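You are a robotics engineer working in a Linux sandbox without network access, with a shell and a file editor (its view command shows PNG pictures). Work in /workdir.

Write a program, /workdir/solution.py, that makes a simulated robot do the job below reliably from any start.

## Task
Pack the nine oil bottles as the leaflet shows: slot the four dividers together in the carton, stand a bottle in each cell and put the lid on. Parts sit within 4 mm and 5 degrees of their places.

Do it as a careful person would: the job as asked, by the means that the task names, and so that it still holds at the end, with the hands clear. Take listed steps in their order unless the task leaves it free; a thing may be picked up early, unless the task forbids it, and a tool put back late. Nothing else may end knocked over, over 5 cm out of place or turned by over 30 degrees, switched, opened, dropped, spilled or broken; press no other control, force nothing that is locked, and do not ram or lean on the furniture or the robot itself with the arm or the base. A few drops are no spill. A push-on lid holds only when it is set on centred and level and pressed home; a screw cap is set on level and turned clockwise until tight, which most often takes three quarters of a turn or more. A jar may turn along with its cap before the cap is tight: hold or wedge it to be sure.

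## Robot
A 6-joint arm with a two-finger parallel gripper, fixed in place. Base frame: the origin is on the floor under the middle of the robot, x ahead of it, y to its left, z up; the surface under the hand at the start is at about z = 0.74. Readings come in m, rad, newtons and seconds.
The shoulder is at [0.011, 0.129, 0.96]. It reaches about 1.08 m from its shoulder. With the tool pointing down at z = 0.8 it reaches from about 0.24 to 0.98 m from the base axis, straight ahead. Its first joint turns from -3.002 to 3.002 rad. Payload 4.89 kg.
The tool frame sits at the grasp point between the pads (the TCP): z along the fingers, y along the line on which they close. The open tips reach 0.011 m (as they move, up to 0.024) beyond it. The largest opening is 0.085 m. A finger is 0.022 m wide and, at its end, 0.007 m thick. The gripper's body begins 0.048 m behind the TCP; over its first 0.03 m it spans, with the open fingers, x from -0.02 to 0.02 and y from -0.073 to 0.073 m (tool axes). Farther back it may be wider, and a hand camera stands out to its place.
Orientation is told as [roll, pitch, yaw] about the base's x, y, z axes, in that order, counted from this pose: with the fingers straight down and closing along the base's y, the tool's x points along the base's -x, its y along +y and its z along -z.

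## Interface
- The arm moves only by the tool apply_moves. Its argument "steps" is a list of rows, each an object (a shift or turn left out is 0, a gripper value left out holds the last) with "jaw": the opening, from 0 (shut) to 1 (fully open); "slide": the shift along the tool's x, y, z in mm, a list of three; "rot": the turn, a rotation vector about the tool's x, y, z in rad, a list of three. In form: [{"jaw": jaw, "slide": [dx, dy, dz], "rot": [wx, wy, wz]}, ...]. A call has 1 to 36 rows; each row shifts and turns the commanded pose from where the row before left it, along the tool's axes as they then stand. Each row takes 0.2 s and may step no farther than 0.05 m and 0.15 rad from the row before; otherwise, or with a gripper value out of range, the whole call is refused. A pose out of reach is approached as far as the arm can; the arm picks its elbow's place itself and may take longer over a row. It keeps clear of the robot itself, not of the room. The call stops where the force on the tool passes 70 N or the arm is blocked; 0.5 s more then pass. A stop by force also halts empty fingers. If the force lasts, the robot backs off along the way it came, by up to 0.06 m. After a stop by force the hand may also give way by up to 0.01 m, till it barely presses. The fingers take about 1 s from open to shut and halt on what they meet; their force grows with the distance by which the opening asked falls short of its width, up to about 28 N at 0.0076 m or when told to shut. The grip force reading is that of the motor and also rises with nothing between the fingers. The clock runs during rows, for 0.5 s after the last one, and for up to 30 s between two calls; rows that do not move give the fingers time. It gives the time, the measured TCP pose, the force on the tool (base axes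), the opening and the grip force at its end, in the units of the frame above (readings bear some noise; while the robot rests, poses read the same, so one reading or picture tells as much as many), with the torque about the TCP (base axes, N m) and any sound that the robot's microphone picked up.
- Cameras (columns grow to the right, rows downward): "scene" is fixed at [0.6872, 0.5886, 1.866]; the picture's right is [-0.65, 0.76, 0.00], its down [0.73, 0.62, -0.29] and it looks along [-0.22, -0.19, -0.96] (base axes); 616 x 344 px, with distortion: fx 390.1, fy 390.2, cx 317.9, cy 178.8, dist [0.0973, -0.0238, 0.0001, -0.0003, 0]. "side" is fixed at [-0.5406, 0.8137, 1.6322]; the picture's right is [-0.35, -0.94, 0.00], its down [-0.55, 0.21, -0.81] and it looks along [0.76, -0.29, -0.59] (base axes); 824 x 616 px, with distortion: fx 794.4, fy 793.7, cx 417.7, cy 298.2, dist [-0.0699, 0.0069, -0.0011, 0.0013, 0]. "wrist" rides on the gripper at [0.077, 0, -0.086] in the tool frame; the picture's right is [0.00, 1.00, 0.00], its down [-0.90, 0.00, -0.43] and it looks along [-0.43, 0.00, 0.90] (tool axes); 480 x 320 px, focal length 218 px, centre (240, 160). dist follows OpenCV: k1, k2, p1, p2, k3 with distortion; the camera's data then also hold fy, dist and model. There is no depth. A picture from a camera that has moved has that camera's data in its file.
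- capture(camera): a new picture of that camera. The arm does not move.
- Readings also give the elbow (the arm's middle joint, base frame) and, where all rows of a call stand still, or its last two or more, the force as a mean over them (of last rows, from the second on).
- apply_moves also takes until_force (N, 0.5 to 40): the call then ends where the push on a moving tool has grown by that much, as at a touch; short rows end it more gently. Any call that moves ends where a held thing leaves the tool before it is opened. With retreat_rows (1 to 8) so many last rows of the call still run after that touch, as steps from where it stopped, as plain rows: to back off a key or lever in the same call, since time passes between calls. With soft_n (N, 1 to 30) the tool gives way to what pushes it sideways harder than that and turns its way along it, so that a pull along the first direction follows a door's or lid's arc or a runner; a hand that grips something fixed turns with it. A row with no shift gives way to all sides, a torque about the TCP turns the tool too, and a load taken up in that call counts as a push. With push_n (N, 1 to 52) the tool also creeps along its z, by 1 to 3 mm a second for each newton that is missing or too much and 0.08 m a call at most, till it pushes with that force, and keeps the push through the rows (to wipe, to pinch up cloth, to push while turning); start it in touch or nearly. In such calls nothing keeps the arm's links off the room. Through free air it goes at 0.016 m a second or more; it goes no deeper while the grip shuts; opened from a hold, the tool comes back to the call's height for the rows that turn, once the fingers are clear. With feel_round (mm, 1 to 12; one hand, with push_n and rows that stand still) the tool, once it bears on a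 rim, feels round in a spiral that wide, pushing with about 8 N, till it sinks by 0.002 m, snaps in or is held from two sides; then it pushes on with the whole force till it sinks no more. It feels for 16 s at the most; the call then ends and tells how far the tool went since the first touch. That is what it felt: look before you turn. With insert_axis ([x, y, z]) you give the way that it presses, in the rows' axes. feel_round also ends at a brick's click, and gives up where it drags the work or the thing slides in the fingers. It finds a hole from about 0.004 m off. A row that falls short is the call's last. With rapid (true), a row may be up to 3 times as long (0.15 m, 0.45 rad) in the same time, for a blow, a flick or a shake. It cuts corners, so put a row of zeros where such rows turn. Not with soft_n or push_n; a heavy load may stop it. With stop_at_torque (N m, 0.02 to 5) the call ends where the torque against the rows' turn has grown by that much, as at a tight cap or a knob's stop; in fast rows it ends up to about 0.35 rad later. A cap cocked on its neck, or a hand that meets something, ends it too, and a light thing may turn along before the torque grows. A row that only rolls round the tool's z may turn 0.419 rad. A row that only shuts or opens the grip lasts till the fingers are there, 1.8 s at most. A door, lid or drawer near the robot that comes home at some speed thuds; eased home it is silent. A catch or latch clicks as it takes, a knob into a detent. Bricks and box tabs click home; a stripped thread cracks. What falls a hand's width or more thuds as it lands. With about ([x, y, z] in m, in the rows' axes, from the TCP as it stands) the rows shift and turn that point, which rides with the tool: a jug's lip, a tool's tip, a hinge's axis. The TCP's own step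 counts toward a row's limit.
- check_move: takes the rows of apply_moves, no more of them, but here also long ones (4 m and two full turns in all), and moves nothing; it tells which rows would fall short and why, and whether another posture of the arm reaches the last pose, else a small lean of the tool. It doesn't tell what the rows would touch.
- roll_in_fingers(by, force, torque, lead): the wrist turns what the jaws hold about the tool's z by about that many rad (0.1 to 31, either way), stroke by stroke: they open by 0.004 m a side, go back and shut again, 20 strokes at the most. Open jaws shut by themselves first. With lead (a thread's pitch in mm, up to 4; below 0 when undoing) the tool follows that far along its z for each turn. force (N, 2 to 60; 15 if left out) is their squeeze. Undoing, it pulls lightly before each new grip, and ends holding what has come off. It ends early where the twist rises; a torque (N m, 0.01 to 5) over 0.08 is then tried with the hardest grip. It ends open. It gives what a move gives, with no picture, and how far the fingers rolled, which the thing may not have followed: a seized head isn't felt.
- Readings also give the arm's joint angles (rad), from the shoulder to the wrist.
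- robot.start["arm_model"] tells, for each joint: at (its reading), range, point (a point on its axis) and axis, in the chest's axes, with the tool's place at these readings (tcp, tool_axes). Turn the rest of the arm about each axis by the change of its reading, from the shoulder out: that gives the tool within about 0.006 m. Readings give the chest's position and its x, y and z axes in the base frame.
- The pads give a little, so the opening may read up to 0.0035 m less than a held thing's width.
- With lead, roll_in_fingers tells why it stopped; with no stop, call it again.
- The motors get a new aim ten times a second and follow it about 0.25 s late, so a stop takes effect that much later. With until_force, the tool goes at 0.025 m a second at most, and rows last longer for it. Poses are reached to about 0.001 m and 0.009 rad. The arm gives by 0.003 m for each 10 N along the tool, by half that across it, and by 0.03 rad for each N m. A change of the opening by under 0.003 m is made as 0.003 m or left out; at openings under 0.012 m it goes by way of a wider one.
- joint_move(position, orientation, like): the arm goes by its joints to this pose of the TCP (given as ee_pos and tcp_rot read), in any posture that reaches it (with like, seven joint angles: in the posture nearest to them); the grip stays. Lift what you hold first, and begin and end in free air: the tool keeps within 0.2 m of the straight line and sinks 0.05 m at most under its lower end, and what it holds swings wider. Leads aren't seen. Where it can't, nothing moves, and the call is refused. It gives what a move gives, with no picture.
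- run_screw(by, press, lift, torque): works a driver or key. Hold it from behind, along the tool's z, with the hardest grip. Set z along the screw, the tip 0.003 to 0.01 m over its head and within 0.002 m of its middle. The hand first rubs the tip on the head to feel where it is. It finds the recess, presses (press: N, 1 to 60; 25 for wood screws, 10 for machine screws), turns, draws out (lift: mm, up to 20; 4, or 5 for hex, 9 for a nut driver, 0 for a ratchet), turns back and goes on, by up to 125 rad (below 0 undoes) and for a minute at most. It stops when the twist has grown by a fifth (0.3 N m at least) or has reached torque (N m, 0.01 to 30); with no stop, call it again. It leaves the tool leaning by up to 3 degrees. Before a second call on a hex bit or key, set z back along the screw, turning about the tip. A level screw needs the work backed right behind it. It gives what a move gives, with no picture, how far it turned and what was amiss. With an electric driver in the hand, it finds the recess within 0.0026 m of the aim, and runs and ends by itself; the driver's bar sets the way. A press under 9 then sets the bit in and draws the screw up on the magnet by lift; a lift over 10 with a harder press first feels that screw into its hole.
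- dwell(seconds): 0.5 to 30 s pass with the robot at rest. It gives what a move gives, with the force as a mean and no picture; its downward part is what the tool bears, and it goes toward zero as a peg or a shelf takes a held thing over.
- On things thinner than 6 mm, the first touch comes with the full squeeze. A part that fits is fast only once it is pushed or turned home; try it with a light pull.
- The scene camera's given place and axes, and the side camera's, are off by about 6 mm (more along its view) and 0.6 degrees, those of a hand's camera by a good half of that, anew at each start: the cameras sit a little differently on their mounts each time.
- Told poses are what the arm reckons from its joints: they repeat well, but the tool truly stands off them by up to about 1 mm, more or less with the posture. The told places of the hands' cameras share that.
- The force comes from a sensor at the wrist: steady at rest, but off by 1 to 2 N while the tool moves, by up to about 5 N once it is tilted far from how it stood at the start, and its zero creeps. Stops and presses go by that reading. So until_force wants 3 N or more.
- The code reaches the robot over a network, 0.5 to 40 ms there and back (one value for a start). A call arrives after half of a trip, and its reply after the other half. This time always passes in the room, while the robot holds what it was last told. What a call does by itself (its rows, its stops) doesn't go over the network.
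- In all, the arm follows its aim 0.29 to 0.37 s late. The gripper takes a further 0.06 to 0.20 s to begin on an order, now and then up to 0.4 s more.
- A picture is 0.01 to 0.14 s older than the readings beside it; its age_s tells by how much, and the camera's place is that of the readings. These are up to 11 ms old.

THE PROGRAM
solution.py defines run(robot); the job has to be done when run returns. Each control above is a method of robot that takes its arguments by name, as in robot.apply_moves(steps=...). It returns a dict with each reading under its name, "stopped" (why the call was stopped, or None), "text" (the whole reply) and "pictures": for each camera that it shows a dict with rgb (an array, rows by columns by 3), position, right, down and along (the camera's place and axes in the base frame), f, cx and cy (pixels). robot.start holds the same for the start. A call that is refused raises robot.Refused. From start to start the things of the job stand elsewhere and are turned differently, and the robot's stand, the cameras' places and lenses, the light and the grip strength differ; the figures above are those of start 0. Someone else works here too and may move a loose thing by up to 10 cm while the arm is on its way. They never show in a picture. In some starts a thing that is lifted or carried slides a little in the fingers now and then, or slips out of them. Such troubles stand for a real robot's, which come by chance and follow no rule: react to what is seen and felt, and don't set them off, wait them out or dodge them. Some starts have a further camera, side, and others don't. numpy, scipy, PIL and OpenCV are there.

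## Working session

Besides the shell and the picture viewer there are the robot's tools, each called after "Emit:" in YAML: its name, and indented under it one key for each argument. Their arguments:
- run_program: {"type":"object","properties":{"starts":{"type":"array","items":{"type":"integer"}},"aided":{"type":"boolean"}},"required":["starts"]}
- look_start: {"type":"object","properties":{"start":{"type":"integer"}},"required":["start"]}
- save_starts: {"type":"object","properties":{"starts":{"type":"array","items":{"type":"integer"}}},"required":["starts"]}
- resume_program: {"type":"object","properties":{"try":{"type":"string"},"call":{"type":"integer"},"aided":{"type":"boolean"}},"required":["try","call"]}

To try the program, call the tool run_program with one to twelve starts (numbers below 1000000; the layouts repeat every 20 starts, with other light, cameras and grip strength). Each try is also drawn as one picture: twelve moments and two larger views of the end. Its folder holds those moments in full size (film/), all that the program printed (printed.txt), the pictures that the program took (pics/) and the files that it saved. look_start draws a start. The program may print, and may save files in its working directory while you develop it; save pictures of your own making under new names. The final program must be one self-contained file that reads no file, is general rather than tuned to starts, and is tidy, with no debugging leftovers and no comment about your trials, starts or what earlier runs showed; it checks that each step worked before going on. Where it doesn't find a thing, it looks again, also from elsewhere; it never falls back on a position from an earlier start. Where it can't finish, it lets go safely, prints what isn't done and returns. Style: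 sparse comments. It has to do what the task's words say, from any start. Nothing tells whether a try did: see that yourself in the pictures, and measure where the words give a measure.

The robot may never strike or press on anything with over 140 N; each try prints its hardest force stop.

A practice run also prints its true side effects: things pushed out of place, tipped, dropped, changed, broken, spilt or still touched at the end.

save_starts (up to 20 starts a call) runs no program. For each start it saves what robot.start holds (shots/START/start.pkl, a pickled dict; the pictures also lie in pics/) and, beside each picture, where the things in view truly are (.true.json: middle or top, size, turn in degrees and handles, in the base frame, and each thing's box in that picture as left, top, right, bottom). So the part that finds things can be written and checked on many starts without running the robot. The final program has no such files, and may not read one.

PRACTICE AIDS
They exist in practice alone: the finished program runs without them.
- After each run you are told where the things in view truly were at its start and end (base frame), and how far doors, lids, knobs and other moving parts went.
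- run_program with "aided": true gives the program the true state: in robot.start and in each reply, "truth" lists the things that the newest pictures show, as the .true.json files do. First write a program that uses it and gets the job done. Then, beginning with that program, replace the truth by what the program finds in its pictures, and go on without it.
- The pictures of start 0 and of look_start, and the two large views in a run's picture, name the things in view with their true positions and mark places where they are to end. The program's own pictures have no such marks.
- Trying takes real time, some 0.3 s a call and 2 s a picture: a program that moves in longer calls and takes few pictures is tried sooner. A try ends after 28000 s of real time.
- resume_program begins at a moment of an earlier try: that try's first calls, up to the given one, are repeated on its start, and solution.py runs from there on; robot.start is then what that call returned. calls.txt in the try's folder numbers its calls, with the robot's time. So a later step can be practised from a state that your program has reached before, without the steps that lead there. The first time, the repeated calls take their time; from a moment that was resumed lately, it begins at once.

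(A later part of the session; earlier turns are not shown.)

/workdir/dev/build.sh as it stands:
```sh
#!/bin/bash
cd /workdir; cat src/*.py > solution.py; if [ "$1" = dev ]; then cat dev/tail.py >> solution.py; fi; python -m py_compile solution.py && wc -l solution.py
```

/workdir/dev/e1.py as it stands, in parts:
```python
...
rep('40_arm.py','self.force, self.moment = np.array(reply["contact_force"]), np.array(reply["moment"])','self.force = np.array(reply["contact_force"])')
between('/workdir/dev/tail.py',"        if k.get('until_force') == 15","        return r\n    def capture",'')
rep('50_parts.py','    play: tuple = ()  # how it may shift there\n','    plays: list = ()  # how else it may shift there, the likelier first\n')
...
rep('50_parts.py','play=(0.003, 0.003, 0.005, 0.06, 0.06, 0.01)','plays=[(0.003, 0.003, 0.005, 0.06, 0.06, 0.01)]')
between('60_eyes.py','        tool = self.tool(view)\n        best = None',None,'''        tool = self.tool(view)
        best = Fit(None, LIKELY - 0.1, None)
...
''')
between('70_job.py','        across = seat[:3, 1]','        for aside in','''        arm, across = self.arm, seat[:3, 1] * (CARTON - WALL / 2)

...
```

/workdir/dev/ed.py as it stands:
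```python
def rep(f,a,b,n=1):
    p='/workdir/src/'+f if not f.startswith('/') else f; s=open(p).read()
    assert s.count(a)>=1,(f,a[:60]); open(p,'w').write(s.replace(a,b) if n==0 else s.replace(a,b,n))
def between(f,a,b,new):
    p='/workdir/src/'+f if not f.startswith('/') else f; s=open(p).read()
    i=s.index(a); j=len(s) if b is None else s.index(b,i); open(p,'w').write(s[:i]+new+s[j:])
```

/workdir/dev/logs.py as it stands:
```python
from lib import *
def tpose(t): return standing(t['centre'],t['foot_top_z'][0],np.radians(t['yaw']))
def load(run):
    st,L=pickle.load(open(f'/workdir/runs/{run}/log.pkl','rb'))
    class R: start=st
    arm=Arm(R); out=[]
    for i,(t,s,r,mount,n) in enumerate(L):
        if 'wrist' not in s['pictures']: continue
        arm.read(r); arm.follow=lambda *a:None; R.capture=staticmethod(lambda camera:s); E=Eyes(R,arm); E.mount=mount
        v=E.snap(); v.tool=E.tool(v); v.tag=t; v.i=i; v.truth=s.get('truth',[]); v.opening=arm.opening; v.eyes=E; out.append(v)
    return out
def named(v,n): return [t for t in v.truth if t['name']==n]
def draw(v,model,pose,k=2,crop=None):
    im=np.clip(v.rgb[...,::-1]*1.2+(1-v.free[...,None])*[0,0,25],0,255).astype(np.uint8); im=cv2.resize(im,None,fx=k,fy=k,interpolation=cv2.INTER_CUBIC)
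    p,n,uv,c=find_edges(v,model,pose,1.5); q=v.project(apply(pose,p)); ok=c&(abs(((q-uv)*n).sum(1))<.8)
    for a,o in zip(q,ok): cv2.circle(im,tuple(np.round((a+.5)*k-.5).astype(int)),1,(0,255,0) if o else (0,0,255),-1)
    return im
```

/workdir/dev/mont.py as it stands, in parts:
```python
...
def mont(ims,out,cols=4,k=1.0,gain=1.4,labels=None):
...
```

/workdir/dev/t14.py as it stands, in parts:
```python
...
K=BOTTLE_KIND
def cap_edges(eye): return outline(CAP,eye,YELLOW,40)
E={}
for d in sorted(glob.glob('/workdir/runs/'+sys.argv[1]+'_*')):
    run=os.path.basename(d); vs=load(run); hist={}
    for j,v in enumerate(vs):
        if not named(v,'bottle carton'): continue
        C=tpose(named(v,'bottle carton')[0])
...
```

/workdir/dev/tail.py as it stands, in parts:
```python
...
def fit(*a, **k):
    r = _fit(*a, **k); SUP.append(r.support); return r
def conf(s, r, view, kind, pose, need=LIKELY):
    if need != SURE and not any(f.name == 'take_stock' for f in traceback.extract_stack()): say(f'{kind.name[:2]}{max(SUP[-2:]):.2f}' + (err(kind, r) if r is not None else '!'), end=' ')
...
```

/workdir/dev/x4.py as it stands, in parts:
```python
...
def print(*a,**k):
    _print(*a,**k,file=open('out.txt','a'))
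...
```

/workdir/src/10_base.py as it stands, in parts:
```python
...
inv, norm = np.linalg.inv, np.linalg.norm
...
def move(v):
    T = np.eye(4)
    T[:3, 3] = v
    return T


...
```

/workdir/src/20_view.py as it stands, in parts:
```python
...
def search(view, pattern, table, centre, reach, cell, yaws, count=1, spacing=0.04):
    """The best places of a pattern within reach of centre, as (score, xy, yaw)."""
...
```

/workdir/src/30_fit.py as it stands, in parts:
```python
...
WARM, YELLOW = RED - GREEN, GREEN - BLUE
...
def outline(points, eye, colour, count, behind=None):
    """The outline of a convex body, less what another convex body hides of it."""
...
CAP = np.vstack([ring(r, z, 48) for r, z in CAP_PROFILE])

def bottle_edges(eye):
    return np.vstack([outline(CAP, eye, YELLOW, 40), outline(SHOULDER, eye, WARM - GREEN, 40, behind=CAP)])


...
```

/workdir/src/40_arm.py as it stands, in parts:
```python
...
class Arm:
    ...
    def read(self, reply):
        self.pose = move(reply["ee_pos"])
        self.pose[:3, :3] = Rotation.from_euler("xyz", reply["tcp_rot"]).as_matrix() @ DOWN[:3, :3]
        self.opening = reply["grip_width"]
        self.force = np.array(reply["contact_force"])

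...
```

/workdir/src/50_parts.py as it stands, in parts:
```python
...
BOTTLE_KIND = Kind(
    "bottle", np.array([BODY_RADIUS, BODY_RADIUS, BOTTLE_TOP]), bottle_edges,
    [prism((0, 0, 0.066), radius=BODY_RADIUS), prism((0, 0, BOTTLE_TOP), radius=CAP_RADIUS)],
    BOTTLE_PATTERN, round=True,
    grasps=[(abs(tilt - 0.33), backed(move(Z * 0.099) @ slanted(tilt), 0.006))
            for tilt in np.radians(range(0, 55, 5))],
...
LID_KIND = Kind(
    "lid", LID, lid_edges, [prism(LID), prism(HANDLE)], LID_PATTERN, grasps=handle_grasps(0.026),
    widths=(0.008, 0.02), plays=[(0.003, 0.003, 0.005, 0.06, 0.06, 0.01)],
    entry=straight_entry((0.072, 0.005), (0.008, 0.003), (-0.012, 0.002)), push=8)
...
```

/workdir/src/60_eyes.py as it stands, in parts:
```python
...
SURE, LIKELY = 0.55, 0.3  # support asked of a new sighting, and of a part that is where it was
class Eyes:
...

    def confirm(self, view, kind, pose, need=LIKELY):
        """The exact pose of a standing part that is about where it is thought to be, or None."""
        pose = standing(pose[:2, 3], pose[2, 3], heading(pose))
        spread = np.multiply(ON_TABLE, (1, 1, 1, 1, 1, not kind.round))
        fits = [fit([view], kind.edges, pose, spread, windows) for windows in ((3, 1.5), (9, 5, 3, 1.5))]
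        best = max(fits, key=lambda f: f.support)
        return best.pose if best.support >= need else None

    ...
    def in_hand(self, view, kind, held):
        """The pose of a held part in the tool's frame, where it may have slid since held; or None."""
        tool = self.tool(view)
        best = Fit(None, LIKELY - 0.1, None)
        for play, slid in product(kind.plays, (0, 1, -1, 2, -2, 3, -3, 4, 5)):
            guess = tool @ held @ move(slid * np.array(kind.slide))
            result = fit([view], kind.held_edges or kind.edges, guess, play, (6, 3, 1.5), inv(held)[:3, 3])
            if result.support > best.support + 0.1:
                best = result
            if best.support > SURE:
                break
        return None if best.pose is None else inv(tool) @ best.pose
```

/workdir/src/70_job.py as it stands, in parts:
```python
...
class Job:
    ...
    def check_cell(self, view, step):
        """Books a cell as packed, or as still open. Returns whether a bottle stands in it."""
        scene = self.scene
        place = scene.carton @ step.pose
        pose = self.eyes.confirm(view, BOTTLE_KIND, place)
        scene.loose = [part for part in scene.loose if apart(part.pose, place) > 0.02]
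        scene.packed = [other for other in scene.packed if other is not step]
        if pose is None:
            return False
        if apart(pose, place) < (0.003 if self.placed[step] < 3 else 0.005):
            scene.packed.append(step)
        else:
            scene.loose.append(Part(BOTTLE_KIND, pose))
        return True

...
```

```bash
cd /workdir; grep -h "^bo" runs/014_start45/out.txt | cut -c1-200 | head -7; grep -h "^bo" runs/014_start47/out.txt | cut -c1-200 | head -9
```

```text
bo4@31/192 c0.0/20 bo1.00[1 0 0] bo0.89[ 1  0 -1] H0.73[ 1  0 -1] H0.78[ 1 -1 -1]t1 ca0.78[ 0  0 -1] dz-0.5 ca0.86[ 0  0 -1] bo0.62[0 1 0] 
bo5@36/218 c0.2/20 bo1.00[1 0 0] bo0.89[ 1  0 -1] H0.81[ 1 -1 -1] H0.66[ 1  0 -1]t1 ca1.00[0 0 0] dz-0.5 ca0.98[0 0 0] bo0.50[0 1 0] 
bo6@41/244 c0.0/20 bo1.00[1 0 0] bo0.88[1 0 0] H0.91d[-1  0  3]a2[ 1 -1  2] H0.88[ 1 -1  3]t2 ca0.90[0 0 0] dz3.3 ca0.98[ 0  0 -1] bo0.55[0 1 0] 
bo7@46/271 c0.2/20 bo1.00[ 0 -1  0] bo0.98[0 0 0] H0.76[1 0 0] H0.91[ 1 -1 -1] ca0.98[0 0 0] dz-0.3 ca0.98[0 0 0] bo0.53[0 1 0] 
bo8@51/297 c0.1/20 bo1.00[0 0 0] bo0.87[ 0  0 -1] H0.76[ 1 -1  1] H0.85[0 0 1] ca0.99[0 0 0] dz1.2 ca0.93[0 0 0] bo0.54[-1  1  0] 
bo9@56/323 c0.0/20 bo1.00[ 0 -1  0] bo0.82[ 1  0 -1] H0.82[ 1 -1 -2] H0.91[ 1 -1  0] ca1.00[0 0 0] dz-0.9 ca0.96[ 0  0 -1] bo0.54[0 1 0] 
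bo10@61/348 c0.1/20 bo1.00[ 0  0 -1] bo0.77[ 0  0 -1] H0.74[ 1  0 -3]t1 H0.85[ 1  0 -2]t1 ca0.98[0 0 0] dz-1.7 ca0.93[ 0  0 -1] bo0.56[0 1 0] 
bo4@31/192 c0.0/20 bo1.00[ 0 -1 -1] bo0.85[ 1 -1 -1] H0.44[ 1  0 -1] H0.73[0 0 1]t1 ca0.78[ 1  1 -1] dz0.8 ca1.00[1 0 0] bo0.66[0 1 0] 
bo5@36/217 c0.2/15 bo0.97[ 1 -1 -1] bo0.91[ 1  0 -1] H0.89[1 0 0] H0.75[ 0 -1  1] ca0.75[ 1  0 -1] dz1.5 ca1.00[0 0 0] bo0.71[1 1 0] 
bo6@41/243 c0.2/20 bo1.00[ 0  0 -1] bo0.90[ 1  0 -1] H0.83[0 0 0] H0.89[ 1  0 -1] ca1.00[0 0 0] dz-0.5 ca0.92[1 0 0] bo0.53[1 1 0] 
bo7@46/270 c0.0/20 bo1.00[ 1  0 -1] bo0.85[ 1  0 -1] H0.65[ 1  0 -2] H0.85[ 1 -1 -2]t1 ca1.00[ 1  0 -1] dz-1.0 ca0.93[ 1  0 -1] bo0.58[0 0 0] 
bo8@51/296 c0.2/20 bo1.00[ 0 -1  0] bo0.85[ 1 -1 -1] H0.82[ 1  0 -1] H0.85[0 0 0] ca1.00[1 0 0] dz0.8 ca0.97[1 0 0] bo0.62[0 0 0] 
bo9@56/322 c0.3/15 bo1.00[ 1  0 -1] bo0.84[1 0 0] H0.72[0 0 0] H0.84[ 0 -1 -1] ca1.00[1 0 0] dz-0.0 ca0.93[0 0 0] bo0.79[0 1 0] 
bo10@61/349 c0.0/20 bo1.00[0 0 0] bo0.85[ 0  0 -1] H0.79[1 0 1] H0.85[ 1  0 -1] ca0.97[ 1  0 -1] dz-0.6 ca0.89[1 0 0] bo0.67[1 0 0] 
bo11@66/375 c0.2/20 bo1.00[ 1  0 -1] bo0.93[ 1  0 -1] H0.94[ 1  0 -1] H0.88[0 0 1] ca0.90[0 0 0] dz1.2 ca0.89[ 1  0 -1] bo0.55[0 0 0] 
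bo12@71/401 c0.2/15 bo1.00[ 1  0 -1] bo0.93[1 0 0] H0.91[0 0 1] H0.91[0 1 0] ca1.00[0 0 0] dz-0.0 ca0.96[0 0 0] bo0.73[1 0 0] 
```

```bash
cd /workdir/dev; cat > e2.py <<'E'
from ed import *
between('60_eyes.py','        for play, slid in product','        return None if best.pose','''        for play in kind.plays:
            for slid in (0, 1, -1, 2, -2, 3, -3, 4, 5):
                guess = tool @ held @ move(slid * np.array(kind.slide))
                result = fit([view], kind.held_edges or kind.edges, guess, play, (6, 3, 1.5), inv(held)[:3, 3])
                if result.support > best.support + 0.1:
                    best = result
                if best.support > SURE:
                    break
            if best.pose is not None:
                return inv(tool) @ best.pose
        return None
''')
rep('60_eyes.py','        return None if best.pose is None else inv(tool) @ best.pose\n','')
rep('30_fit.py','''def bottle_edges(eye):
    return np.vstack([outline(CAP, eye, YELLOW, 40), outline''','''def cap_edges(eye):
    return outline(CAP, eye, YELLOW, 40)


def bottle_edges(eye):
    return np.vstack([cap_edges(eye), outline''')
rep('60_eyes.py','def confirm(self, view, kind, pose, need=LIKELY):','def confirm(self, view, kind, pose, need=LIKELY, edges=None):')
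rep('60_eyes.py','fit([view], kind.edges, pose, spread, windows)','fit([view], edges or kind.edges, pose, spread, windows)')
rep('70_job.py','self.eyes.confirm(view, BOTTLE_KIND, place)','self.eyes.confirm(view, BOTTLE_KIND, place, edges=cap_edges)')
rep('/workdir/dev/tail.py','def conf(s, r, view, kind, pose, need=LIKELY):','def conf(s, r, view, kind, pose, need=LIKELY, edges=None):')
E
python e2.py; cat > t15.py <<'E'
from logs import *
K=LID_KIND; ims=[]
for d in sorted(glob.glob('/workdir/runs/'+sys.argv[1]+'_*')):
    run=os.path.basename(d); vs=load(run); out=[]
    for j,v in enumerate(vs):
        if not v.tag.startswith('li') or 'take_stock' in v.tag or not named(v,'carton lid'): continue
        P=tpose(named(v,'carton lid')[0])
        f=fit([v],lid_edges,P,(0.003,0.003,0.005,0.06,0.06,0.01),(6,3,1.5),(0,0,.094)); out.append('%s %.2f'%(v.tag.split('/')[-1][-4:],f.support))
        if f.support<.45: ims.append(draw(v,lid_edges,f.pose,2))
    print(run,out)
mont(ims[:6],'/workdir/v/a.png',3,.66,1.,['']*9)
E
python t15.py 014
```

```text
014_start20 ['oach 0.71', 'oach 0.57', 'pick 0.56', 'over 0.45', 's_on 1.00']
014_start39 ['oach 0.65', 'oach 0.31', 'pick 0.61', 'over 0.65', 's_on 0.66']
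014_start45 ['oach 0.72', 'oach 0.69', 'oach 0.84', 'rvey 1.00', 'oach 0.50', 'oach 0.86', 'pick 0.59', 'over 0.59', 's_on 0.71']
014_start47 ['oach 0.49', 'oach 0.52', 'pick 0.35', 'over 0.57', 's_on 0.79']
014_start48 ['oach 0.79', 'oach 0.48', 'pick 0.37', 'over 0.40', 's_on 1.00']
014_start49 ['oach 0.54', 'oach 0.78', 'pick 0.62', 'over 0.67', 's_on 0.66']
014_start50 ['oach 0.47', 'oach 0.41', 'pick 0.37', 'over 0.37', 's_on 0.74']
014_start53 ['oach 0.61', 'oach 0.52', 'pick 0.42', 'over 0.64', 's_on 0.77']
```

View /workdir/v/a.png

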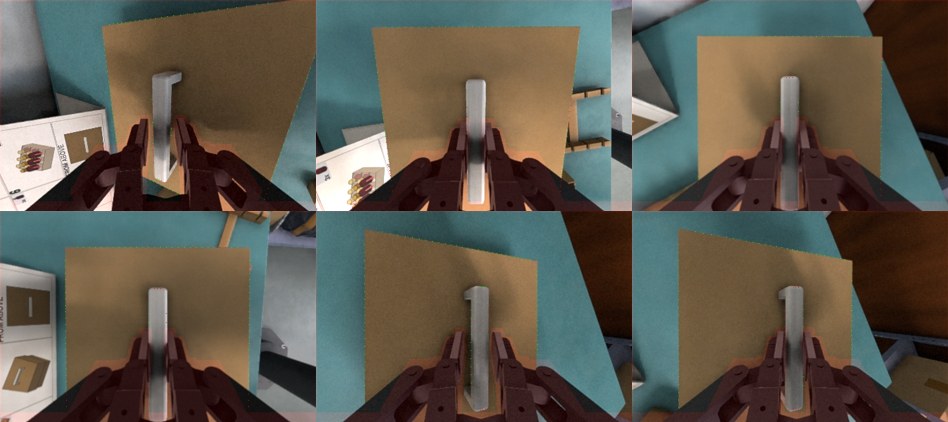

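```bash
cd /workdir; cat > dev/rep.sh <<'E'
#!/bin/bash
# rep.sh RUN [all]: prints anything unusual
for d in /workdir/runs/$1_*; do 
if [ "$2" = all ]; then echo "== $(basename $d)"; cut -c1-600 $d/out.txt | head -40; else python3 - $d <<'P'
import sys,re,os
L=open(sys.argv[1]+'/out.txt').read().split('\n')
print('==',os.path.basename(sys.argv[1]),L[0][:8],[l for l in L if l.startswith('end')])
for l in L[1:70]:
    n=len(re.findall(r'dz',l)); 
    if not l.strip() or l.startswith('end') or l.startswith('stock 13'): continue
    sup=[float(x) for x in re.findall(r'(?:H|ca|lo|cr|bo|li|lid)(\d\.\d\d)',l)]
    big=re.search(r'\[[^\]]*([3-9]|\d\d)[^\]]*\]',l) or re.search(r't([2-9]|\d\d)',l.replace('start',''))
    dz=[abs(float(x)) for x in re.findall(r'(?:dz|press)(-?\d+\.\d)',l)]
    if l[:2] in('bo','li','lo','cr') and n==(2 if l[:2] in('lo','cr') else 1) and len(re.findall(r' c\d',l))==1 and '!' not in l and not big and min(sup)>=.36 and max(dz)<2.5: continue
    print(l[:600])
P
fi; done
E
dev/build.sh dev; dev/rep.sh 014 | wc
```

```text
1386 solution.py
     22     332    1815
```

Emit:
run_program:
  starts: [54,55,56,57,58,59,60,61,62,63,64,66]
  aided: true

```text
start 54: the program ran to its end; ended at 855 s after 479 calls; force stops 0; side effects: none; picture: runs/015_start54/film.png
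truly, at the start (base frame, m): bottle carton middle [0.699, 0.504, 0.776], turned 147.0 degrees; long divider middle [0.741, 0.176, 0.778], turned -57.0 degrees; cross divider middle [0.798, 0.213, 0.778], turned -57.0 degrees; long divider middle [0.77, 0.195, 0.778], turned -57.0 degrees; cross divider middle [0.827, 0.232, 0.778], turned -57.0 degrees; oil bottle middle [0.54, 0.594, 0.794], turned 41.0 degrees; oil bottle middle [0.397, 0.546, 0.794], turned -69.0 degrees; oil bottle middle [0.607, 0.772, 0.794], turned -176.0 degrees; oil bottle middle [0.582, 0.348, 0.794], turned -134.0 degrees; oil bottle middle [0.446, 0.614, 0.794], turned 47.0 degrees; oil bottle middle [0.399, 0.711, 0.794], turned -33.0 degrees; oil bottle middle [0.65, 0.689, 0.794], turned -8.0 degrees; oil bottle middle [0.602, 0.627, 0.794], turned 52.0 degrees; oil bottle middle [0.498, 0.692, 0.794], turned 138.0 degrees; carton lid middle [0.931, 0.364, 0.789], turned 138.0 degrees
truly, at the end (base frame, m): bottle carton middle [0.676, 0.533, 0.776], turned 136.0 degrees; long divider middle [0.657, 0.513, 0.776], turned 136.0 degrees; cross divider middle [0.803, 0.217, 0.778], turned -57.0 degrees; long divider middle [0.69, 0.553, 0.842], turned -129.0 degrees; cross divider middle [0.831, 0.235, 0.778], turned -57.0 degrees; oil bottle middle [0.54, 0.594, 0.794], turned 41.0 degrees; oil bottle middle [0.397, 0.546, 0.794], turned -69.0 degrees; oil bottle middle [0.607, 0.772, 0.794], turned -176.0 degrees; oil bottle middle [0.582, 0.348, 0.794], turned -134.0 degrees; oil bottle middle [0.446, 0.614, 0.794], turned 47.0 degrees; oil bottle middle [0.399, 0.711, 0.794], turned -33.0 degrees; oil bottle middle [0.65, 0.689, 0.794], turned -8.0 degrees; oil bottle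 middle [0.599, 0.631, 0.794], turned 55.0 degrees; oil bottle middle [0.498, 0.692, 0.794], turned 138.0 degrees; carton lid middle [0.931, 0.364, 0.789], turned 138.0 degrees; divider stand middle [0.787, 0.207, 0.752], turned -57.0 degrees
Stopped: the long divider could not be approached. Not packed: 1 x long divider, 2 x cross divider, 9 x bottle, 1 x lid

start 55: the program ran to its end; ended at 792 s after 450 calls; force stops 0; side effects: none; picture: runs/015_start55/film.png
truly, at the start (base frame, m): bottle carton middle [0.626, 0.429, 0.776], turned -44.0 degrees; long divider middle [0.731, 0.104, 0.778], turned -50.0 degrees; cross divider middle [0.784, 0.147, 0.778], turned -50.0 degrees; long divider middle [0.758, 0.126, 0.778], turned -50.0 degrees; cross divider middle [0.81, 0.169, 0.778], turned -50.0 degrees; oil bottle middle [0.563, 0.585, 0.794], turned -100.0 degrees; oil bottle middle [0.381, 0.519, 0.794], turned 3.0 degrees; oil bottle middle [0.407, 0.642, 0.794], turned 37.0 degrees; oil bottle middle [0.316, 0.632, 0.794], turned -149.0 degrees; oil bottle middle [0.593, 0.787, 0.794], turned 152.0 degrees; oil bottle middle [0.483, 0.543, 0.794], turned 12.0 degrees; oil bottle middle [0.591, 0.258, 0.794], turned -178.0 degrees; oil bottle middle [0.442, 0.464, 0.794], turned 177.0 degrees; oil bottle middle [0.806, 0.441, 0.794], turned 161.0 degrees; carton lid middle [1.035, 0.303, 0.789], turned -38.0 degrees; divider stand middle [0.771, 0.137, 0.752], turned -50.0 degrees
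truly, at the end (base frame, m): bottle carton middle [0.627, 0.43, 0.776], turned -44.0 degrees; long divider middle [0.608, 0.411, 0.776], turned 136.0 degrees; cross divider middle [0.607, 0.45, 0.776], turned -134.0 degrees; long divider middle [0.646, 0.45, 0.776], turned 136.0 degrees; cross divider middle [0.646, 0.412, 0.776], turned -134.0 degrees; oil bottle middle [0.625, 0.508, 0.798], turned -64.0 degrees; oil bottle middle [0.627, 0.353, 0.798], turned -23.0 degrees; oil bottle middle [0.665, 0.392, 0.798], turned 7.0 degrees; oil bottle middle [0.587, 0.468, 0.798], turned -133.0 degrees; oil bottle middle [0.704, 0.432, 0.798], turned 130.0 degrees; oil bottle middle [0.626, 0.431, 0.798], turned -45.0 degrees; oil bottle middle [0.549, 0.429, 0.798], turned -120.0 degrees; oil bottle middle [0.589, 0.392, 0.798], turned 120.0 degrees; oil bottle middle [0.665, 0.469, 0.798], turned 125.0 degrees; carton lid middle [0.626, 0.428, 0.835], turned 136.0 degrees; divider stand middle [0.772, 0.138, 0.752], turned -51.0 degrees
Done: the dividers and the nine bottles are in the carton, and the lid is on.

start 56: the program ran to its end; ended at 824 s after 477 calls; force stops 0; side effects: none; picture: runs/015_start56/film.png
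truly, at the start (base frame, m): bottle carton middle [0.604, 0.398, 0.776], turned -49.0 degrees; long divider middle [0.624, 0.152, 0.778], turned -58.0 degrees; cross divider middle [0.681, 0.188, 0.778], turned -58.0 degrees; long divider middle [0.653, 0.17, 0.778], turned -58.0 degrees; cross divider middle [0.71, 0.206, 0.778], turned -58.0 degrees; oil bottle middle [0.392, 0.351, 0.794], turned 85.0 degrees; oil bottle middle [0.183, 0.606, 0.794], turned -143.0 degrees; oil bottle middle [0.386, 0.592, 0.794], turned 11.0 degrees; oil bottle middle [0.506, 0.799, 0.794], turned -80.0 degrees; oil bottle middle [0.484, 0.702, 0.794], turned 56.0 degrees; oil bottle middle [0.316, 0.449, 0.794], turned -18.0 degrees; oil bottle middle [0.2, 0.716, 0.794], turned 123.0 degrees; oil bottle middle [0.485, 0.488, 0.794], turned -124.0 degrees; oil bottle middle [0.53, 0.552, 0.794], turned 109.0 degrees; carton lid middle [0.924, 0.312, 0.789], turned -1.0 degrees
truly, at the end (base frame, m): bottle carton middle [0.604, 0.399, 0.776], turned -49.0 degrees; long divider middle [0.584, 0.381, 0.776], turned 131.0 degrees; cross divider middle [0.586, 0.419, 0.776], turned -139.0 degrees; long divider middle [0.625, 0.417, 0.776], turned 131.0 degrees; cross divider middle [0.622, 0.379, 0.776], turned -139.0 degrees; oil bottle middle [0.526, 0.405, 0.798], turned 123.0 degrees; oil bottle middle [0.599, 0.321, 0.798], turned 169.0 degrees; oil bottle middle [0.604, 0.399, 0.798], turned 30.0 degrees; oil bottle middle [0.681, 0.394, 0.798], turned -109.0 degrees; oil bottle middle [0.645, 0.436, 0.798], turned 76.0 degrees; oil bottle middle [0.562, 0.363, 0.798], turned 1.0 degrees; oil bottle middle [0.61, 0.477, 0.798], turned 128.0 degrees; oil bottle middle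 [0.568, 0.441, 0.798], turned -132.0 degrees; oil bottle middle [0.641, 0.358, 0.798], turned 91.0 degrees; carton lid middle [0.605, 0.398, 0.835], turned 131.0 degrees; divider stand middle [0.667, 0.179, 0.752], turned -57.0 degrees
Done: the dividers and the nine bottles are in the carton, and the lid is on.

start 57: the program ran to its end; ended at 887 s after 458 calls; force stops 0; side effects: none; picture: runs/015_start57/film.png
truly, at the start (base frame, m): bottle carton middle [0.679, 0.458, 0.776], turned -125.0 degrees; long divider middle [0.809, 0.096, 0.778], turned -45.0 degrees; cross divider middle [0.857, 0.144, 0.778], turned -45.0 degrees; long divider middle [0.833, 0.12, 0.778], turned -45.0 degrees; cross divider middle [0.881, 0.168, 0.778], turned -45.0 degrees; oil bottle middle [0.672, 0.263, 0.794], turned 47.0 degrees; oil bottle middle [0.404, 0.439, 0.794], turned -56.0 degrees; oil bottle middle [0.341, 0.665, 0.794], turned 152.0 degrees; oil bottle middle [0.569, 0.272, 0.794], turned -102.0 degrees; oil bottle middle [0.508, 0.365, 0.794], turned -50.0 degrees; oil bottle middle [0.504, 0.491, 0.794], turned 17.0 degrees; oil bottle middle [0.421, 0.701, 0.794], turned -61.0 degrees; oil bottle middle [0.424, 0.576, 0.794], turned 17.0 degrees; oil bottle middle [0.51, 0.74, 0.794], turned -170.0 degrees; carton lid middle [0.97, 0.446, 0.789], turned 136.0 degrees
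truly, at the end (base frame, m): bottle carton middle [0.679, 0.463, 0.776], turned -125.0 degrees; long divider middle [0.657, 0.478, 0.776], turned 55.0 degrees; cross divider middle [0.695, 0.485, 0.776], turned 146.0 degrees; long divider middle [0.702, 0.447, 0.776], turned 55.0 degrees; cross divider middle [0.664, 0.44, 0.776], turned 146.0 degrees; oil bottle middle [0.678, 0.463, 0.798], turned 32.0 degrees; oil bottle middle [0.602, 0.45, 0.798], turned -97.0 degrees; oil bottle middle [0.666, 0.539, 0.798], turned 84.0 degrees; oil bottle middle [0.648, 0.417, 0.798], turned -123.0 degrees; oil bottle middle [0.693, 0.386, 0.798], turned -57.0 degrees; oil bottle middle [0.634, 0.494, 0.798], turned -32.0 degrees; oil bottle middle [0.71, 0.507, 0.798], turned -115.0 degrees; oil bottle middle [0.726, 0.43, 0.798], turned -7.0 degrees; oil bottle middle [0.756, 0.477, 0.798], turned 165.0 degrees; carton lid middle [0.678, 0.464, 0.835], turned -125.0 degrees; leaflet middle [0.764, 0.731, 0.873], turned -47.0 degrees
Done: the dividers and the nine bottles are in the carton, and the lid is on.

start 58: the program ran to its end; ended at 738 s after 456 calls; force stops 0; side effects: none; picture: runs/015_start58/film.png
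truly, at the start (base frame, m): bottle carton middle [0.713, 0.537, 0.776], turned -45.0 degrees; long divider middle [0.826, 0.066, 0.778], turned -51.0 degrees; cross divider middle [0.879, 0.108, 0.778], turned -51.0 degrees; long divider middle [0.853, 0.087, 0.778], turned -51.0 degrees; cross divider middle [0.906, 0.13, 0.778], turned -51.0 degrees; oil bottle middle [0.758, 0.233, 0.794], turned -102.0 degrees; oil bottle middle [0.498, 0.44, 0.794], turned -151.0 degrees; oil bottle middle [0.368, 0.525, 0.794], turned -177.0 degrees; oil bottle middle [0.521, 0.616, 0.794], turned 46.0 degrees; oil bottle middle [0.355, 0.657, 0.794], turned 136.0 degrees; oil bottle middle [0.681, 0.317, 0.794], turned 54.0 degrees; oil bottle middle [0.478, 0.555, 0.794], turned -24.0 degrees; oil bottle middle [0.498, 0.692, 0.794], turned 114.0 degrees; oil bottle middle [0.703, 0.718, 0.794], turned 133.0 degrees; carton lid middle [1.005, 0.245, 0.789], turned 38.0 degrees
truly, at the end (base frame, m): bottle carton middle [0.713, 0.54, 0.776], turned -46.0 degrees; long divider middle [0.693, 0.522, 0.776], turned -46.0 degrees; cross divider middle [0.694, 0.56, 0.776], turned -136.0 degrees; long divider middle [0.732, 0.56, 0.776], turned -46.0 degrees; cross divider middle [0.732, 0.522, 0.776], turned -136.0 degrees; oil bottle middle [0.752, 0.501, 0.798], turned -85.0 degrees; oil bottle middle [0.673, 0.503, 0.798], turned -113.0 degrees; oil bottle middle [0.636, 0.541, 0.798], turned -150.0 degrees; oil bottle middle [0.713, 0.617, 0.798], turned 79.0 degrees; oil bottle middle [0.712, 0.54, 0.798], turned 153.0 degrees; oil bottle middle [0.674, 0.58, 0.798], turned 114.0 degrees; oil bottle middle [0.712, 0.463, 0.798], turned -41.0 degrees; oil bottle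 middle [0.751, 0.578, 0.798], turned 139.0 degrees; oil bottle middle [0.789, 0.539, 0.798], turned 121.0 degrees; carton lid middle [0.713, 0.54, 0.835], turned -45.0 degrees; leaflet middle [0.996, 0.639, 0.873], turned -47.0 degrees
Done: the dividers and the nine bottles are in the carton, and the lid is on.

start 59: the program ran to its end; ended at 852 s after 501 calls; force stops 0; side effects: none; picture: runs/015_start59/film.png
truly, at the start (base frame, m): bottle carton middle [0.808, 0.504, 0.776], turned -70.0 degrees; long divider middle [0.837, 0.136, 0.778], turned -42.0 degrees; cross divider middle [0.882, 0.187, 0.778], turned -42.0 degrees; long divider middle [0.859, 0.161, 0.778], turned -42.0 degrees; cross divider middle [0.904, 0.212, 0.778], turned -42.0 degrees; oil bottle middle [0.567, 0.538, 0.794], turned -87.0 degrees; oil bottle middle [0.478, 0.572, 0.794], turned -87.0 degrees; oil bottle middle [0.614, 0.796, 0.794], turned -20.0 degrees; oil bottle middle [0.592, 0.708, 0.794], turned -15.0 degrees; oil bottle middle [0.611, 0.438, 0.794], turned -107.0 degrees; oil bottle middle [0.753, 0.693, 0.794], turned 109.0 degrees; oil bottle middle [0.639, 0.335, 0.794], turned 111.0 degrees; oil bottle middle [0.382, 0.666, 0.794], turned -100.0 degrees; oil bottle middle [0.641, 0.624, 0.794], turned 12.0 degrees; carton lid middle [1.016, 0.325, 0.789], turned -40.0 degrees; divider stand middle [0.87, 0.174, 0.752], turned -42.0 degrees
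truly, at the end (base frame, m): bottle carton middle [0.803, 0.502, 0.776], turned -70.0 degrees; long divider middle [0.777, 0.494, 0.776], turned 110.0 degrees; cross divider middle [0.794, 0.528, 0.776], turned -161.0 degrees; long divider middle [0.829, 0.512, 0.776], turned -70.0 degrees; cross divider middle [0.812, 0.477, 0.776], turned 20.0 degrees; oil bottle middle [0.822, 0.45, 0.798], turned -75.0 degrees; oil bottle middle [0.734, 0.536, 0.798], turned -102.0 degrees; oil bottle middle [0.836, 0.572, 0.798], turned -39.0 degrees; oil bottle middle [0.875, 0.469, 0.798], turned -9.0 degrees; oil bottle middle [0.752, 0.484, 0.798], turned -97.0 degrees; oil bottle middle [0.856, 0.521, 0.798], turned 126.0 degrees; oil bottle middle [0.77, 0.432, 0.798], turned 141.0 degrees; oil bottle middle [0.805, 0.503, 0.798], turned -115.0 degrees; oil bottle middle [0.785, 0.556, 0.798], turned 3.0 degrees; carton lid middle [0.802, 0.502, 0.835], turned -70.0 degrees; leaflet middle [1.012, 0.707, 0.873], turned -43.0 degrees
Done: the dividers and the nine bottles are in the carton, and the lid is on.

start 60: the program ran to its end; ended at 712 s after 447 calls; force stops 0; side effects: none; picture: runs/015_start60/film.png
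truly, at the start (base frame, m): bottle carton middle [0.568, 0.452, 0.776], turned -47.0 degrees; long divider middle [0.637, 0.113, 0.778], turned -47.0 degrees; cross divider middle [0.687, 0.159, 0.778], turned -47.0 degrees; long divider middle [0.662, 0.136, 0.778], turned -47.0 degrees; cross divider middle [0.712, 0.182, 0.778], turned -47.0 degrees; oil bottle middle [0.356, 0.802, 0.794], turned -64.0 degrees; oil bottle middle [0.44, 0.517, 0.794], turned 123.0 degrees; oil bottle middle [0.448, 0.615, 0.794], turned -64.0 degrees; oil bottle middle [0.513, 0.277, 0.794], turned -100.0 degrees; oil bottle middle [0.177, 0.616, 0.794], turned -22.0 degrees; oil bottle middle [0.326, 0.483, 0.794], turned -82.0 degrees; oil bottle middle [0.468, 0.371, 0.794], turned -135.0 degrees; oil bottle middle [0.296, 0.614, 0.794], turned -86.0 degrees; oil bottle middle [0.576, 0.666, 0.794], turned -141.0 degrees; carton lid middle [0.822, 0.32, 0.789], turned -65.0 degrees
truly, at the end (base frame, m): bottle carton middle [0.567, 0.455, 0.776], turned -48.0 degrees; long divider middle [0.546, 0.437, 0.776], turned 132.0 degrees; cross divider middle [0.549, 0.475, 0.776], turned 42.0 degrees; long divider middle [0.587, 0.473, 0.776], turned 132.0 degrees; cross divider middle [0.585, 0.435, 0.776], turned -138.0 degrees; oil bottle middle [0.643, 0.451, 0.798], turned -96.0 degrees; oil bottle middle [0.531, 0.494, 0.798], turned 116.0 degrees; oil bottle middle [0.608, 0.491, 0.798], turned -37.0 degrees; oil bottle middle [0.527, 0.417, 0.798], turned -46.0 degrees; oil bottle middle [0.568, 0.454, 0.798], turned -17.0 degrees; oil bottle middle [0.563, 0.377, 0.798], turned -107.0 degrees; oil bottle middle [0.489, 0.457, 0.798], turned -133.0 degrees;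 oil bottle middle [0.604, 0.413, 0.798], turned -117.0 degrees; oil bottle middle [0.57, 0.532, 0.798], turned -146.0 degrees; carton lid middle [0.568, 0.454, 0.835], turned -48.0 degrees; divider stand middle [0.674, 0.147, 0.752], turned -48.0 degrees
Done: the dividers and the nine bottles are in the carton, and the lid is on.

start 61: the program ran to its end; ended at 850 s after 460 calls; force stops 0; side effects: none; picture: runs/015_start61/film.png
truly, at the start (base frame, m): bottle carton middle [0.723, 0.395, 0.776], turned -133.0 degrees; long divider middle [0.672, 0.088, 0.778], turned -48.0 degrees; cross divider middle [0.722, 0.133, 0.778], turned -48.0 degrees; long divider middle [0.697, 0.111, 0.778], turned -48.0 degrees; cross divider middle [0.747, 0.156, 0.778], turned -48.0 degrees; oil bottle middle [0.441, 0.419, 0.794], turned -148.0 degrees; oil bottle middle [0.418, 0.554, 0.794], turned 79.0 degrees; oil bottle middle [0.608, 0.6, 0.794], turned 133.0 degrees; oil bottle middle [0.255, 0.677, 0.794], turned -169.0 degrees; oil bottle middle [0.556, 0.309, 0.794], turned 134.0 degrees; oil bottle middle [0.511, 0.641, 0.794], turned -30.0 degrees; oil bottle middle [0.531, 0.537, 0.794], turned -41.0 degrees; oil bottle middle [0.23, 0.541, 0.794], turned 39.0 degrees; oil bottle middle [0.374, 0.722, 0.794], turned -131.0 degrees; carton lid middle [0.935, 0.253, 0.789], turned -66.0 degrees
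truly, at the end (base frame, m): bottle carton middle [0.723, 0.398, 0.776], turned -133.0 degrees; long divider middle [0.704, 0.417, 0.776], turned 47.0 degrees; cross divider middle [0.742, 0.418, 0.776], turned 137.0 degrees; long divider middle [0.744, 0.38, 0.776], turned 47.0 degrees; cross divider middle [0.705, 0.377, 0.776], turned 137.0 degrees; oil bottle middle [0.647, 0.395, 0.798], turned 155.0 degrees; oil bottle middle [0.684, 0.434, 0.798], turned 11.0 degrees; oil bottle middle [0.802, 0.402, 0.798], turned 114.0 degrees; oil bottle middle [0.724, 0.398, 0.798], turned 119.0 degrees; oil bottle middle [0.727, 0.321, 0.798], turned 128.0 degrees; oil bottle middle [0.721, 0.476, 0.798], turned -92.0 degrees; oil bottle middle [0.765, 0.362, 0.798], turned -62.0 degrees; oil bottle middle [0.687, 0.359, 0.798], turned -33.0 degrees; oil bottle middle [0.761, 0.438, 0.798], turned 151.0 degrees; carton lid middle [0.723, 0.399, 0.835], turned -133.0 degrees; divider stand middle [0.709, 0.122, 0.752], turned -48.0 degrees
Done: the dividers and the nine bottles are in the carton, and the lid is on.

start 62: the program ran to its end; ended at 881 s after 453 calls; force stops 0; side effects: none; picture: runs/015_start62/film.png
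truly, at the start (base frame, m): bottle carton middle [0.745, 0.424, 0.776], turned -44.0 degrees; long divider middle [0.813, 0.089, 0.778], turned -37.0 degrees; cross divider middle [0.854, 0.144, 0.778], turned -37.0 degrees; long divider middle [0.833, 0.116, 0.778], turned -37.0 degrees; cross divider middle [0.874, 0.171, 0.778], turned -37.0 degrees; oil bottle middle [0.783, 0.605, 0.794], turned -15.0 degrees; oil bottle middle [0.658, 0.612, 0.794], turned -80.0 degrees; oil bottle middle [0.651, 0.305, 0.794], turned -113.0 degrees; oil bottle middle [0.491, 0.491, 0.794], turned -12.0 degrees; oil bottle middle [0.621, 0.851, 0.794], turned -38.0 degrees; oil bottle middle [0.504, 0.646, 0.794], turned 41.0 degrees; oil bottle middle [0.449, 0.569, 0.794], turned 89.0 degrees; oil bottle middle [0.577, 0.451, 0.794], turned 21.0 degrees; oil bottle middle [0.562, 0.351, 0.794], turned -157.0 degrees; carton lid middle [0.99, 0.311, 0.789], turned -32.0 degrees; divider stand middle [0.844, 0.13, 0.752], turned -37.0 degrees
truly, at the end (base frame, m): bottle carton middle [0.744, 0.427, 0.776], turned -44.0 degrees; long divider middle [0.725, 0.408, 0.776], turned 136.0 degrees; cross divider middle [0.725, 0.446, 0.776], turned 46.0 degrees; long divider middle [0.763, 0.447, 0.776], turned 136.0 degrees; cross divider middle [0.764, 0.408, 0.776], turned -134.0 degrees; oil bottle middle [0.821, 0.428, 0.798], turned -26.0 degrees; oil bottle middle [0.783, 0.466, 0.798], turned -135.0 degrees; oil bottle middle [0.746, 0.348, 0.798], turned -114.0 degrees; oil bottle middle [0.706, 0.388, 0.798], turned -73.0 degrees; oil bottle middle [0.784, 0.389, 0.798], turned -67.0 degrees; oil bottle middle [0.742, 0.504, 0.798], turned -20.0 degrees; oil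 bottle middle [0.745, 0.428, 0.798], turned 22.0 degrees; oil bottle middle [0.705, 0.465, 0.798], turned -27.0 degrees; oil bottle middle [0.666, 0.425, 0.798], turned 160.0 degrees; carton lid middle [0.744, 0.427, 0.835], turned -44.0 degrees; divider stand middle [0.844, 0.131, 0.752], turned -37.0 degrees
Done: the dividers and the nine bottles are in the carton, and the lid is on.

start 63: the program ran to its end; ended at 859 s after 470 calls; force stops 0; side effects: none; picture: runs/015_start63/film.png
truly, at the start (base frame, m): bottle carton middle [0.776, 0.552, 0.776], turned 136.0 degrees; long divider middle [0.657, 0.244, 0.778], turned -42.0 degrees; cross divider middle [0.702, 0.295, 0.778], turned -42.0 degrees; long divider middle [0.679, 0.27, 0.778], turned -42.0 degrees; cross divider middle [0.725, 0.32, 0.778], turned -42.0 degrees; oil bottle middle [0.543, 0.661, 0.794], turned 18.0 degrees; oil bottle middle [0.271, 0.719, 0.794], turned -14.0 degrees; oil bottle middle [0.531, 0.467, 0.794], turned 37.0 degrees; oil bottle middle [0.667, 0.47, 0.794], turned 130.0 degrees; oil bottle middle [0.589, 0.541, 0.794], turned -81.0 degrees; oil bottle middle [0.331, 0.588, 0.794], turned 123.0 degrees; oil bottle middle [0.648, 0.706, 0.794], turned -141.0 degrees; oil bottle middle [0.536, 0.921, 0.794], turned 31.0 degrees; oil bottle middle [0.425, 0.788, 0.794], turned -6.0 degrees; carton lid middle [0.917, 0.31, 0.789], turned 137.0 degrees
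truly, at the end (base frame, m): bottle carton middle [0.759, 0.547, 0.776], turned 137.0 degrees; long divider middle [0.741, 0.527, 0.776], turned -43.0 degrees; cross divider middle [0.74, 0.566, 0.776], turned -134.0 degrees; long divider middle [0.778, 0.567, 0.776], turned -43.0 degrees; cross divider middle [0.779, 0.529, 0.776], turned -133.0 degrees; oil bottle middle [0.758, 0.626, 0.798], turned 49.0 degrees; oil bottle middle [0.72, 0.584, 0.798], turned -3.0 degrees; oil bottle middle [0.722, 0.507, 0.798], turned -14.0 degrees; oil bottle middle [0.799, 0.508, 0.798], turned 127.0 degrees; oil bottle middle [0.759, 0.547, 0.798], turned -132.0 degrees; oil bottle middle [0.682, 0.545, 0.798], turned 141.0 degrees; oil bottle middle [0.838, 0.55, 0.798], turned -156.0 degrees; oil bottle middle [0.762, 0.469, 0.798], turned 3.0 degrees; oil bottle middle [0.796, 0.586, 0.798], turned -76.0 degrees; carton lid middle [0.76, 0.547, 0.835], turned 137.0 degrees; leaflet middle [0.891, 0.749, 0.873], turned -49.0 degrees
Done: the dividers and the nine bottles are in the carton, and the lid is on.

start 64: the program ran to its end; ended at 867 s after 453 calls; force stops 0; side effects: none; picture: runs/015_start64/film.png
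truly, at the start (base frame, m): bottle carton middle [0.765, 0.328, 0.776], turned -44.0 degrees; long divider middle [0.871, 0.02, 0.778], turned -16.0 degrees; cross divider middle [0.89, 0.085, 0.778], turned -16.0 degrees; long divider middle [0.88, 0.053, 0.778], turned -16.0 degrees; cross divider middle [0.899, 0.118, 0.778], turned -16.0 degrees; oil bottle middle [0.484, 0.432, 0.794], turned -3.0 degrees; oil bottle middle [0.653, 0.622, 0.794], turned -146.0 degrees; oil bottle middle [0.523, 0.52, 0.794], turned -119.0 degrees; oil bottle middle [0.861, 0.458, 0.794], turned 153.0 degrees; oil bottle middle [0.704, 0.46, 0.794], turned -139.0 degrees; oil bottle middle [0.571, 0.278, 0.794], turned -26.0 degrees; oil bottle middle [0.613, 0.547, 0.794], turned -92.0 degrees; oil bottle middle [0.769, 0.512, 0.794], turned 135.0 degrees; oil bottle middle [0.459, 0.593, 0.794], turned 140.0 degrees; carton lid middle [1.077, 0.249, 0.789], turned 73.0 degrees
truly, at the end (base frame, m): bottle carton middle [0.765, 0.329, 0.776], turned -45.0 degrees; long divider middle [0.745, 0.31, 0.776], turned 135.0 degrees; cross divider middle [0.745, 0.349, 0.776], turned -135.0 degrees; long divider middle [0.784, 0.349, 0.776], turned 136.0 degrees; cross divider middle [0.784, 0.311, 0.776], turned -135.0 degrees; oil bottle middle [0.727, 0.29, 0.798], turned -54.0 degrees; oil bottle middle [0.763, 0.407, 0.798], turned 155.0 degrees; oil bottle middle [0.767, 0.252, 0.798], turned -147.0 degrees; oil bottle middle [0.841, 0.33, 0.798], turned 146.0 degrees; oil bottle middle [0.805, 0.29, 0.798], turned -153.0 degrees; oil bottle middle [0.687, 0.327, 0.798], turned -56.0 degrees; oil bottle middle [0.765, 0.327, 0.798], turned -141.0 degrees; oil bottle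 middle [0.802, 0.369, 0.798], turned 97.0 degrees; oil bottle middle [0.725, 0.366, 0.798], turned 85.0 degrees; carton lid middle [0.766, 0.331, 0.835], turned 135.0 degrees; divider stand middle [0.885, 0.068, 0.752], turned -16.0 degrees
Done: the dividers and the nine bottles are in the carton, and the lid is on.

start 66: the program ran to its end; ended at 883 s after 471 calls; force stops 0; side effects: none; picture: runs/015_start66/film.png
truly, at the start (base frame, m): bottle carton middle [0.725, 0.295, 0.776], turned -145.0 degrees; long divider middle [0.745, 0.008, 0.778], turned -48.0 degrees; cross divider middle [0.796, 0.054, 0.778], turned -48.0 degrees; long divider middle [0.771, 0.031, 0.778], turned -48.0 degrees; cross divider middle [0.821, 0.076, 0.778], turned -48.0 degrees; oil bottle middle [0.445, 0.631, 0.794], turned 50.0 degrees; oil bottle middle [0.484, 0.303, 0.794], turned -148.0 degrees; oil bottle middle [0.437, 0.401, 0.794], turned 105.0 degrees; oil bottle middle [0.344, 0.438, 0.794], turned -159.0 degrees; oil bottle middle [0.479, 0.477, 0.794], turned -144.0 degrees; oil bottle middle [0.401, 0.517, 0.794], turned -117.0 degrees; oil bottle middle [0.591, 0.518, 0.794], turned 44.0 degrees; oil bottle middle [0.622, 0.577, 0.794], turned 135.0 degrees; oil bottle middle [0.523, 0.559, 0.794], turned 99.0 degrees; carton lid middle [1.048, 0.264, 0.789], turned -51.0 degrees
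truly, at the end (base frame, m): bottle carton middle [0.729, 0.3, 0.776], turned -144.0 degrees; long divider middle [0.713, 0.322, 0.776], turned 36.0 degrees; cross divider middle [0.751, 0.316, 0.776], turned 126.0 degrees; long divider middle [0.746, 0.278, 0.776], turned 36.0 degrees; cross divider middle [0.707, 0.283, 0.776], turned 127.0 degrees; oil bottle middle [0.741, 0.376, 0.798], turned -21.0 degrees; oil bottle middle [0.685, 0.268, 0.798], turned 157.0 degrees; oil bottle middle [0.717, 0.224, 0.798], turned 77.0 degrees; oil bottle middle [0.652, 0.313, 0.798], turned 129.0 degrees; oil bottle middle [0.697, 0.344, 0.798], turned 146.0 degrees; oil bottle middle [0.728, 0.301, 0.798], turned 167.0 degrees; oil bottle middle [0.773, 0.332, 0.798], turned -18.0 degrees; oil bottle middle [0.805, 0.288, 0.798], turned 111.0 degrees; oil bottle middle [0.76, 0.255, 0.798], turned 71.0 degrees; carton lid middle [0.728, 0.3, 0.835], turned 36.0 degrees; divider stand middle [0.784, 0.043, 0.752], turned -47.0 degrees
Done: the dividers and the nine bottles are in the carton, and the lid is on.
```

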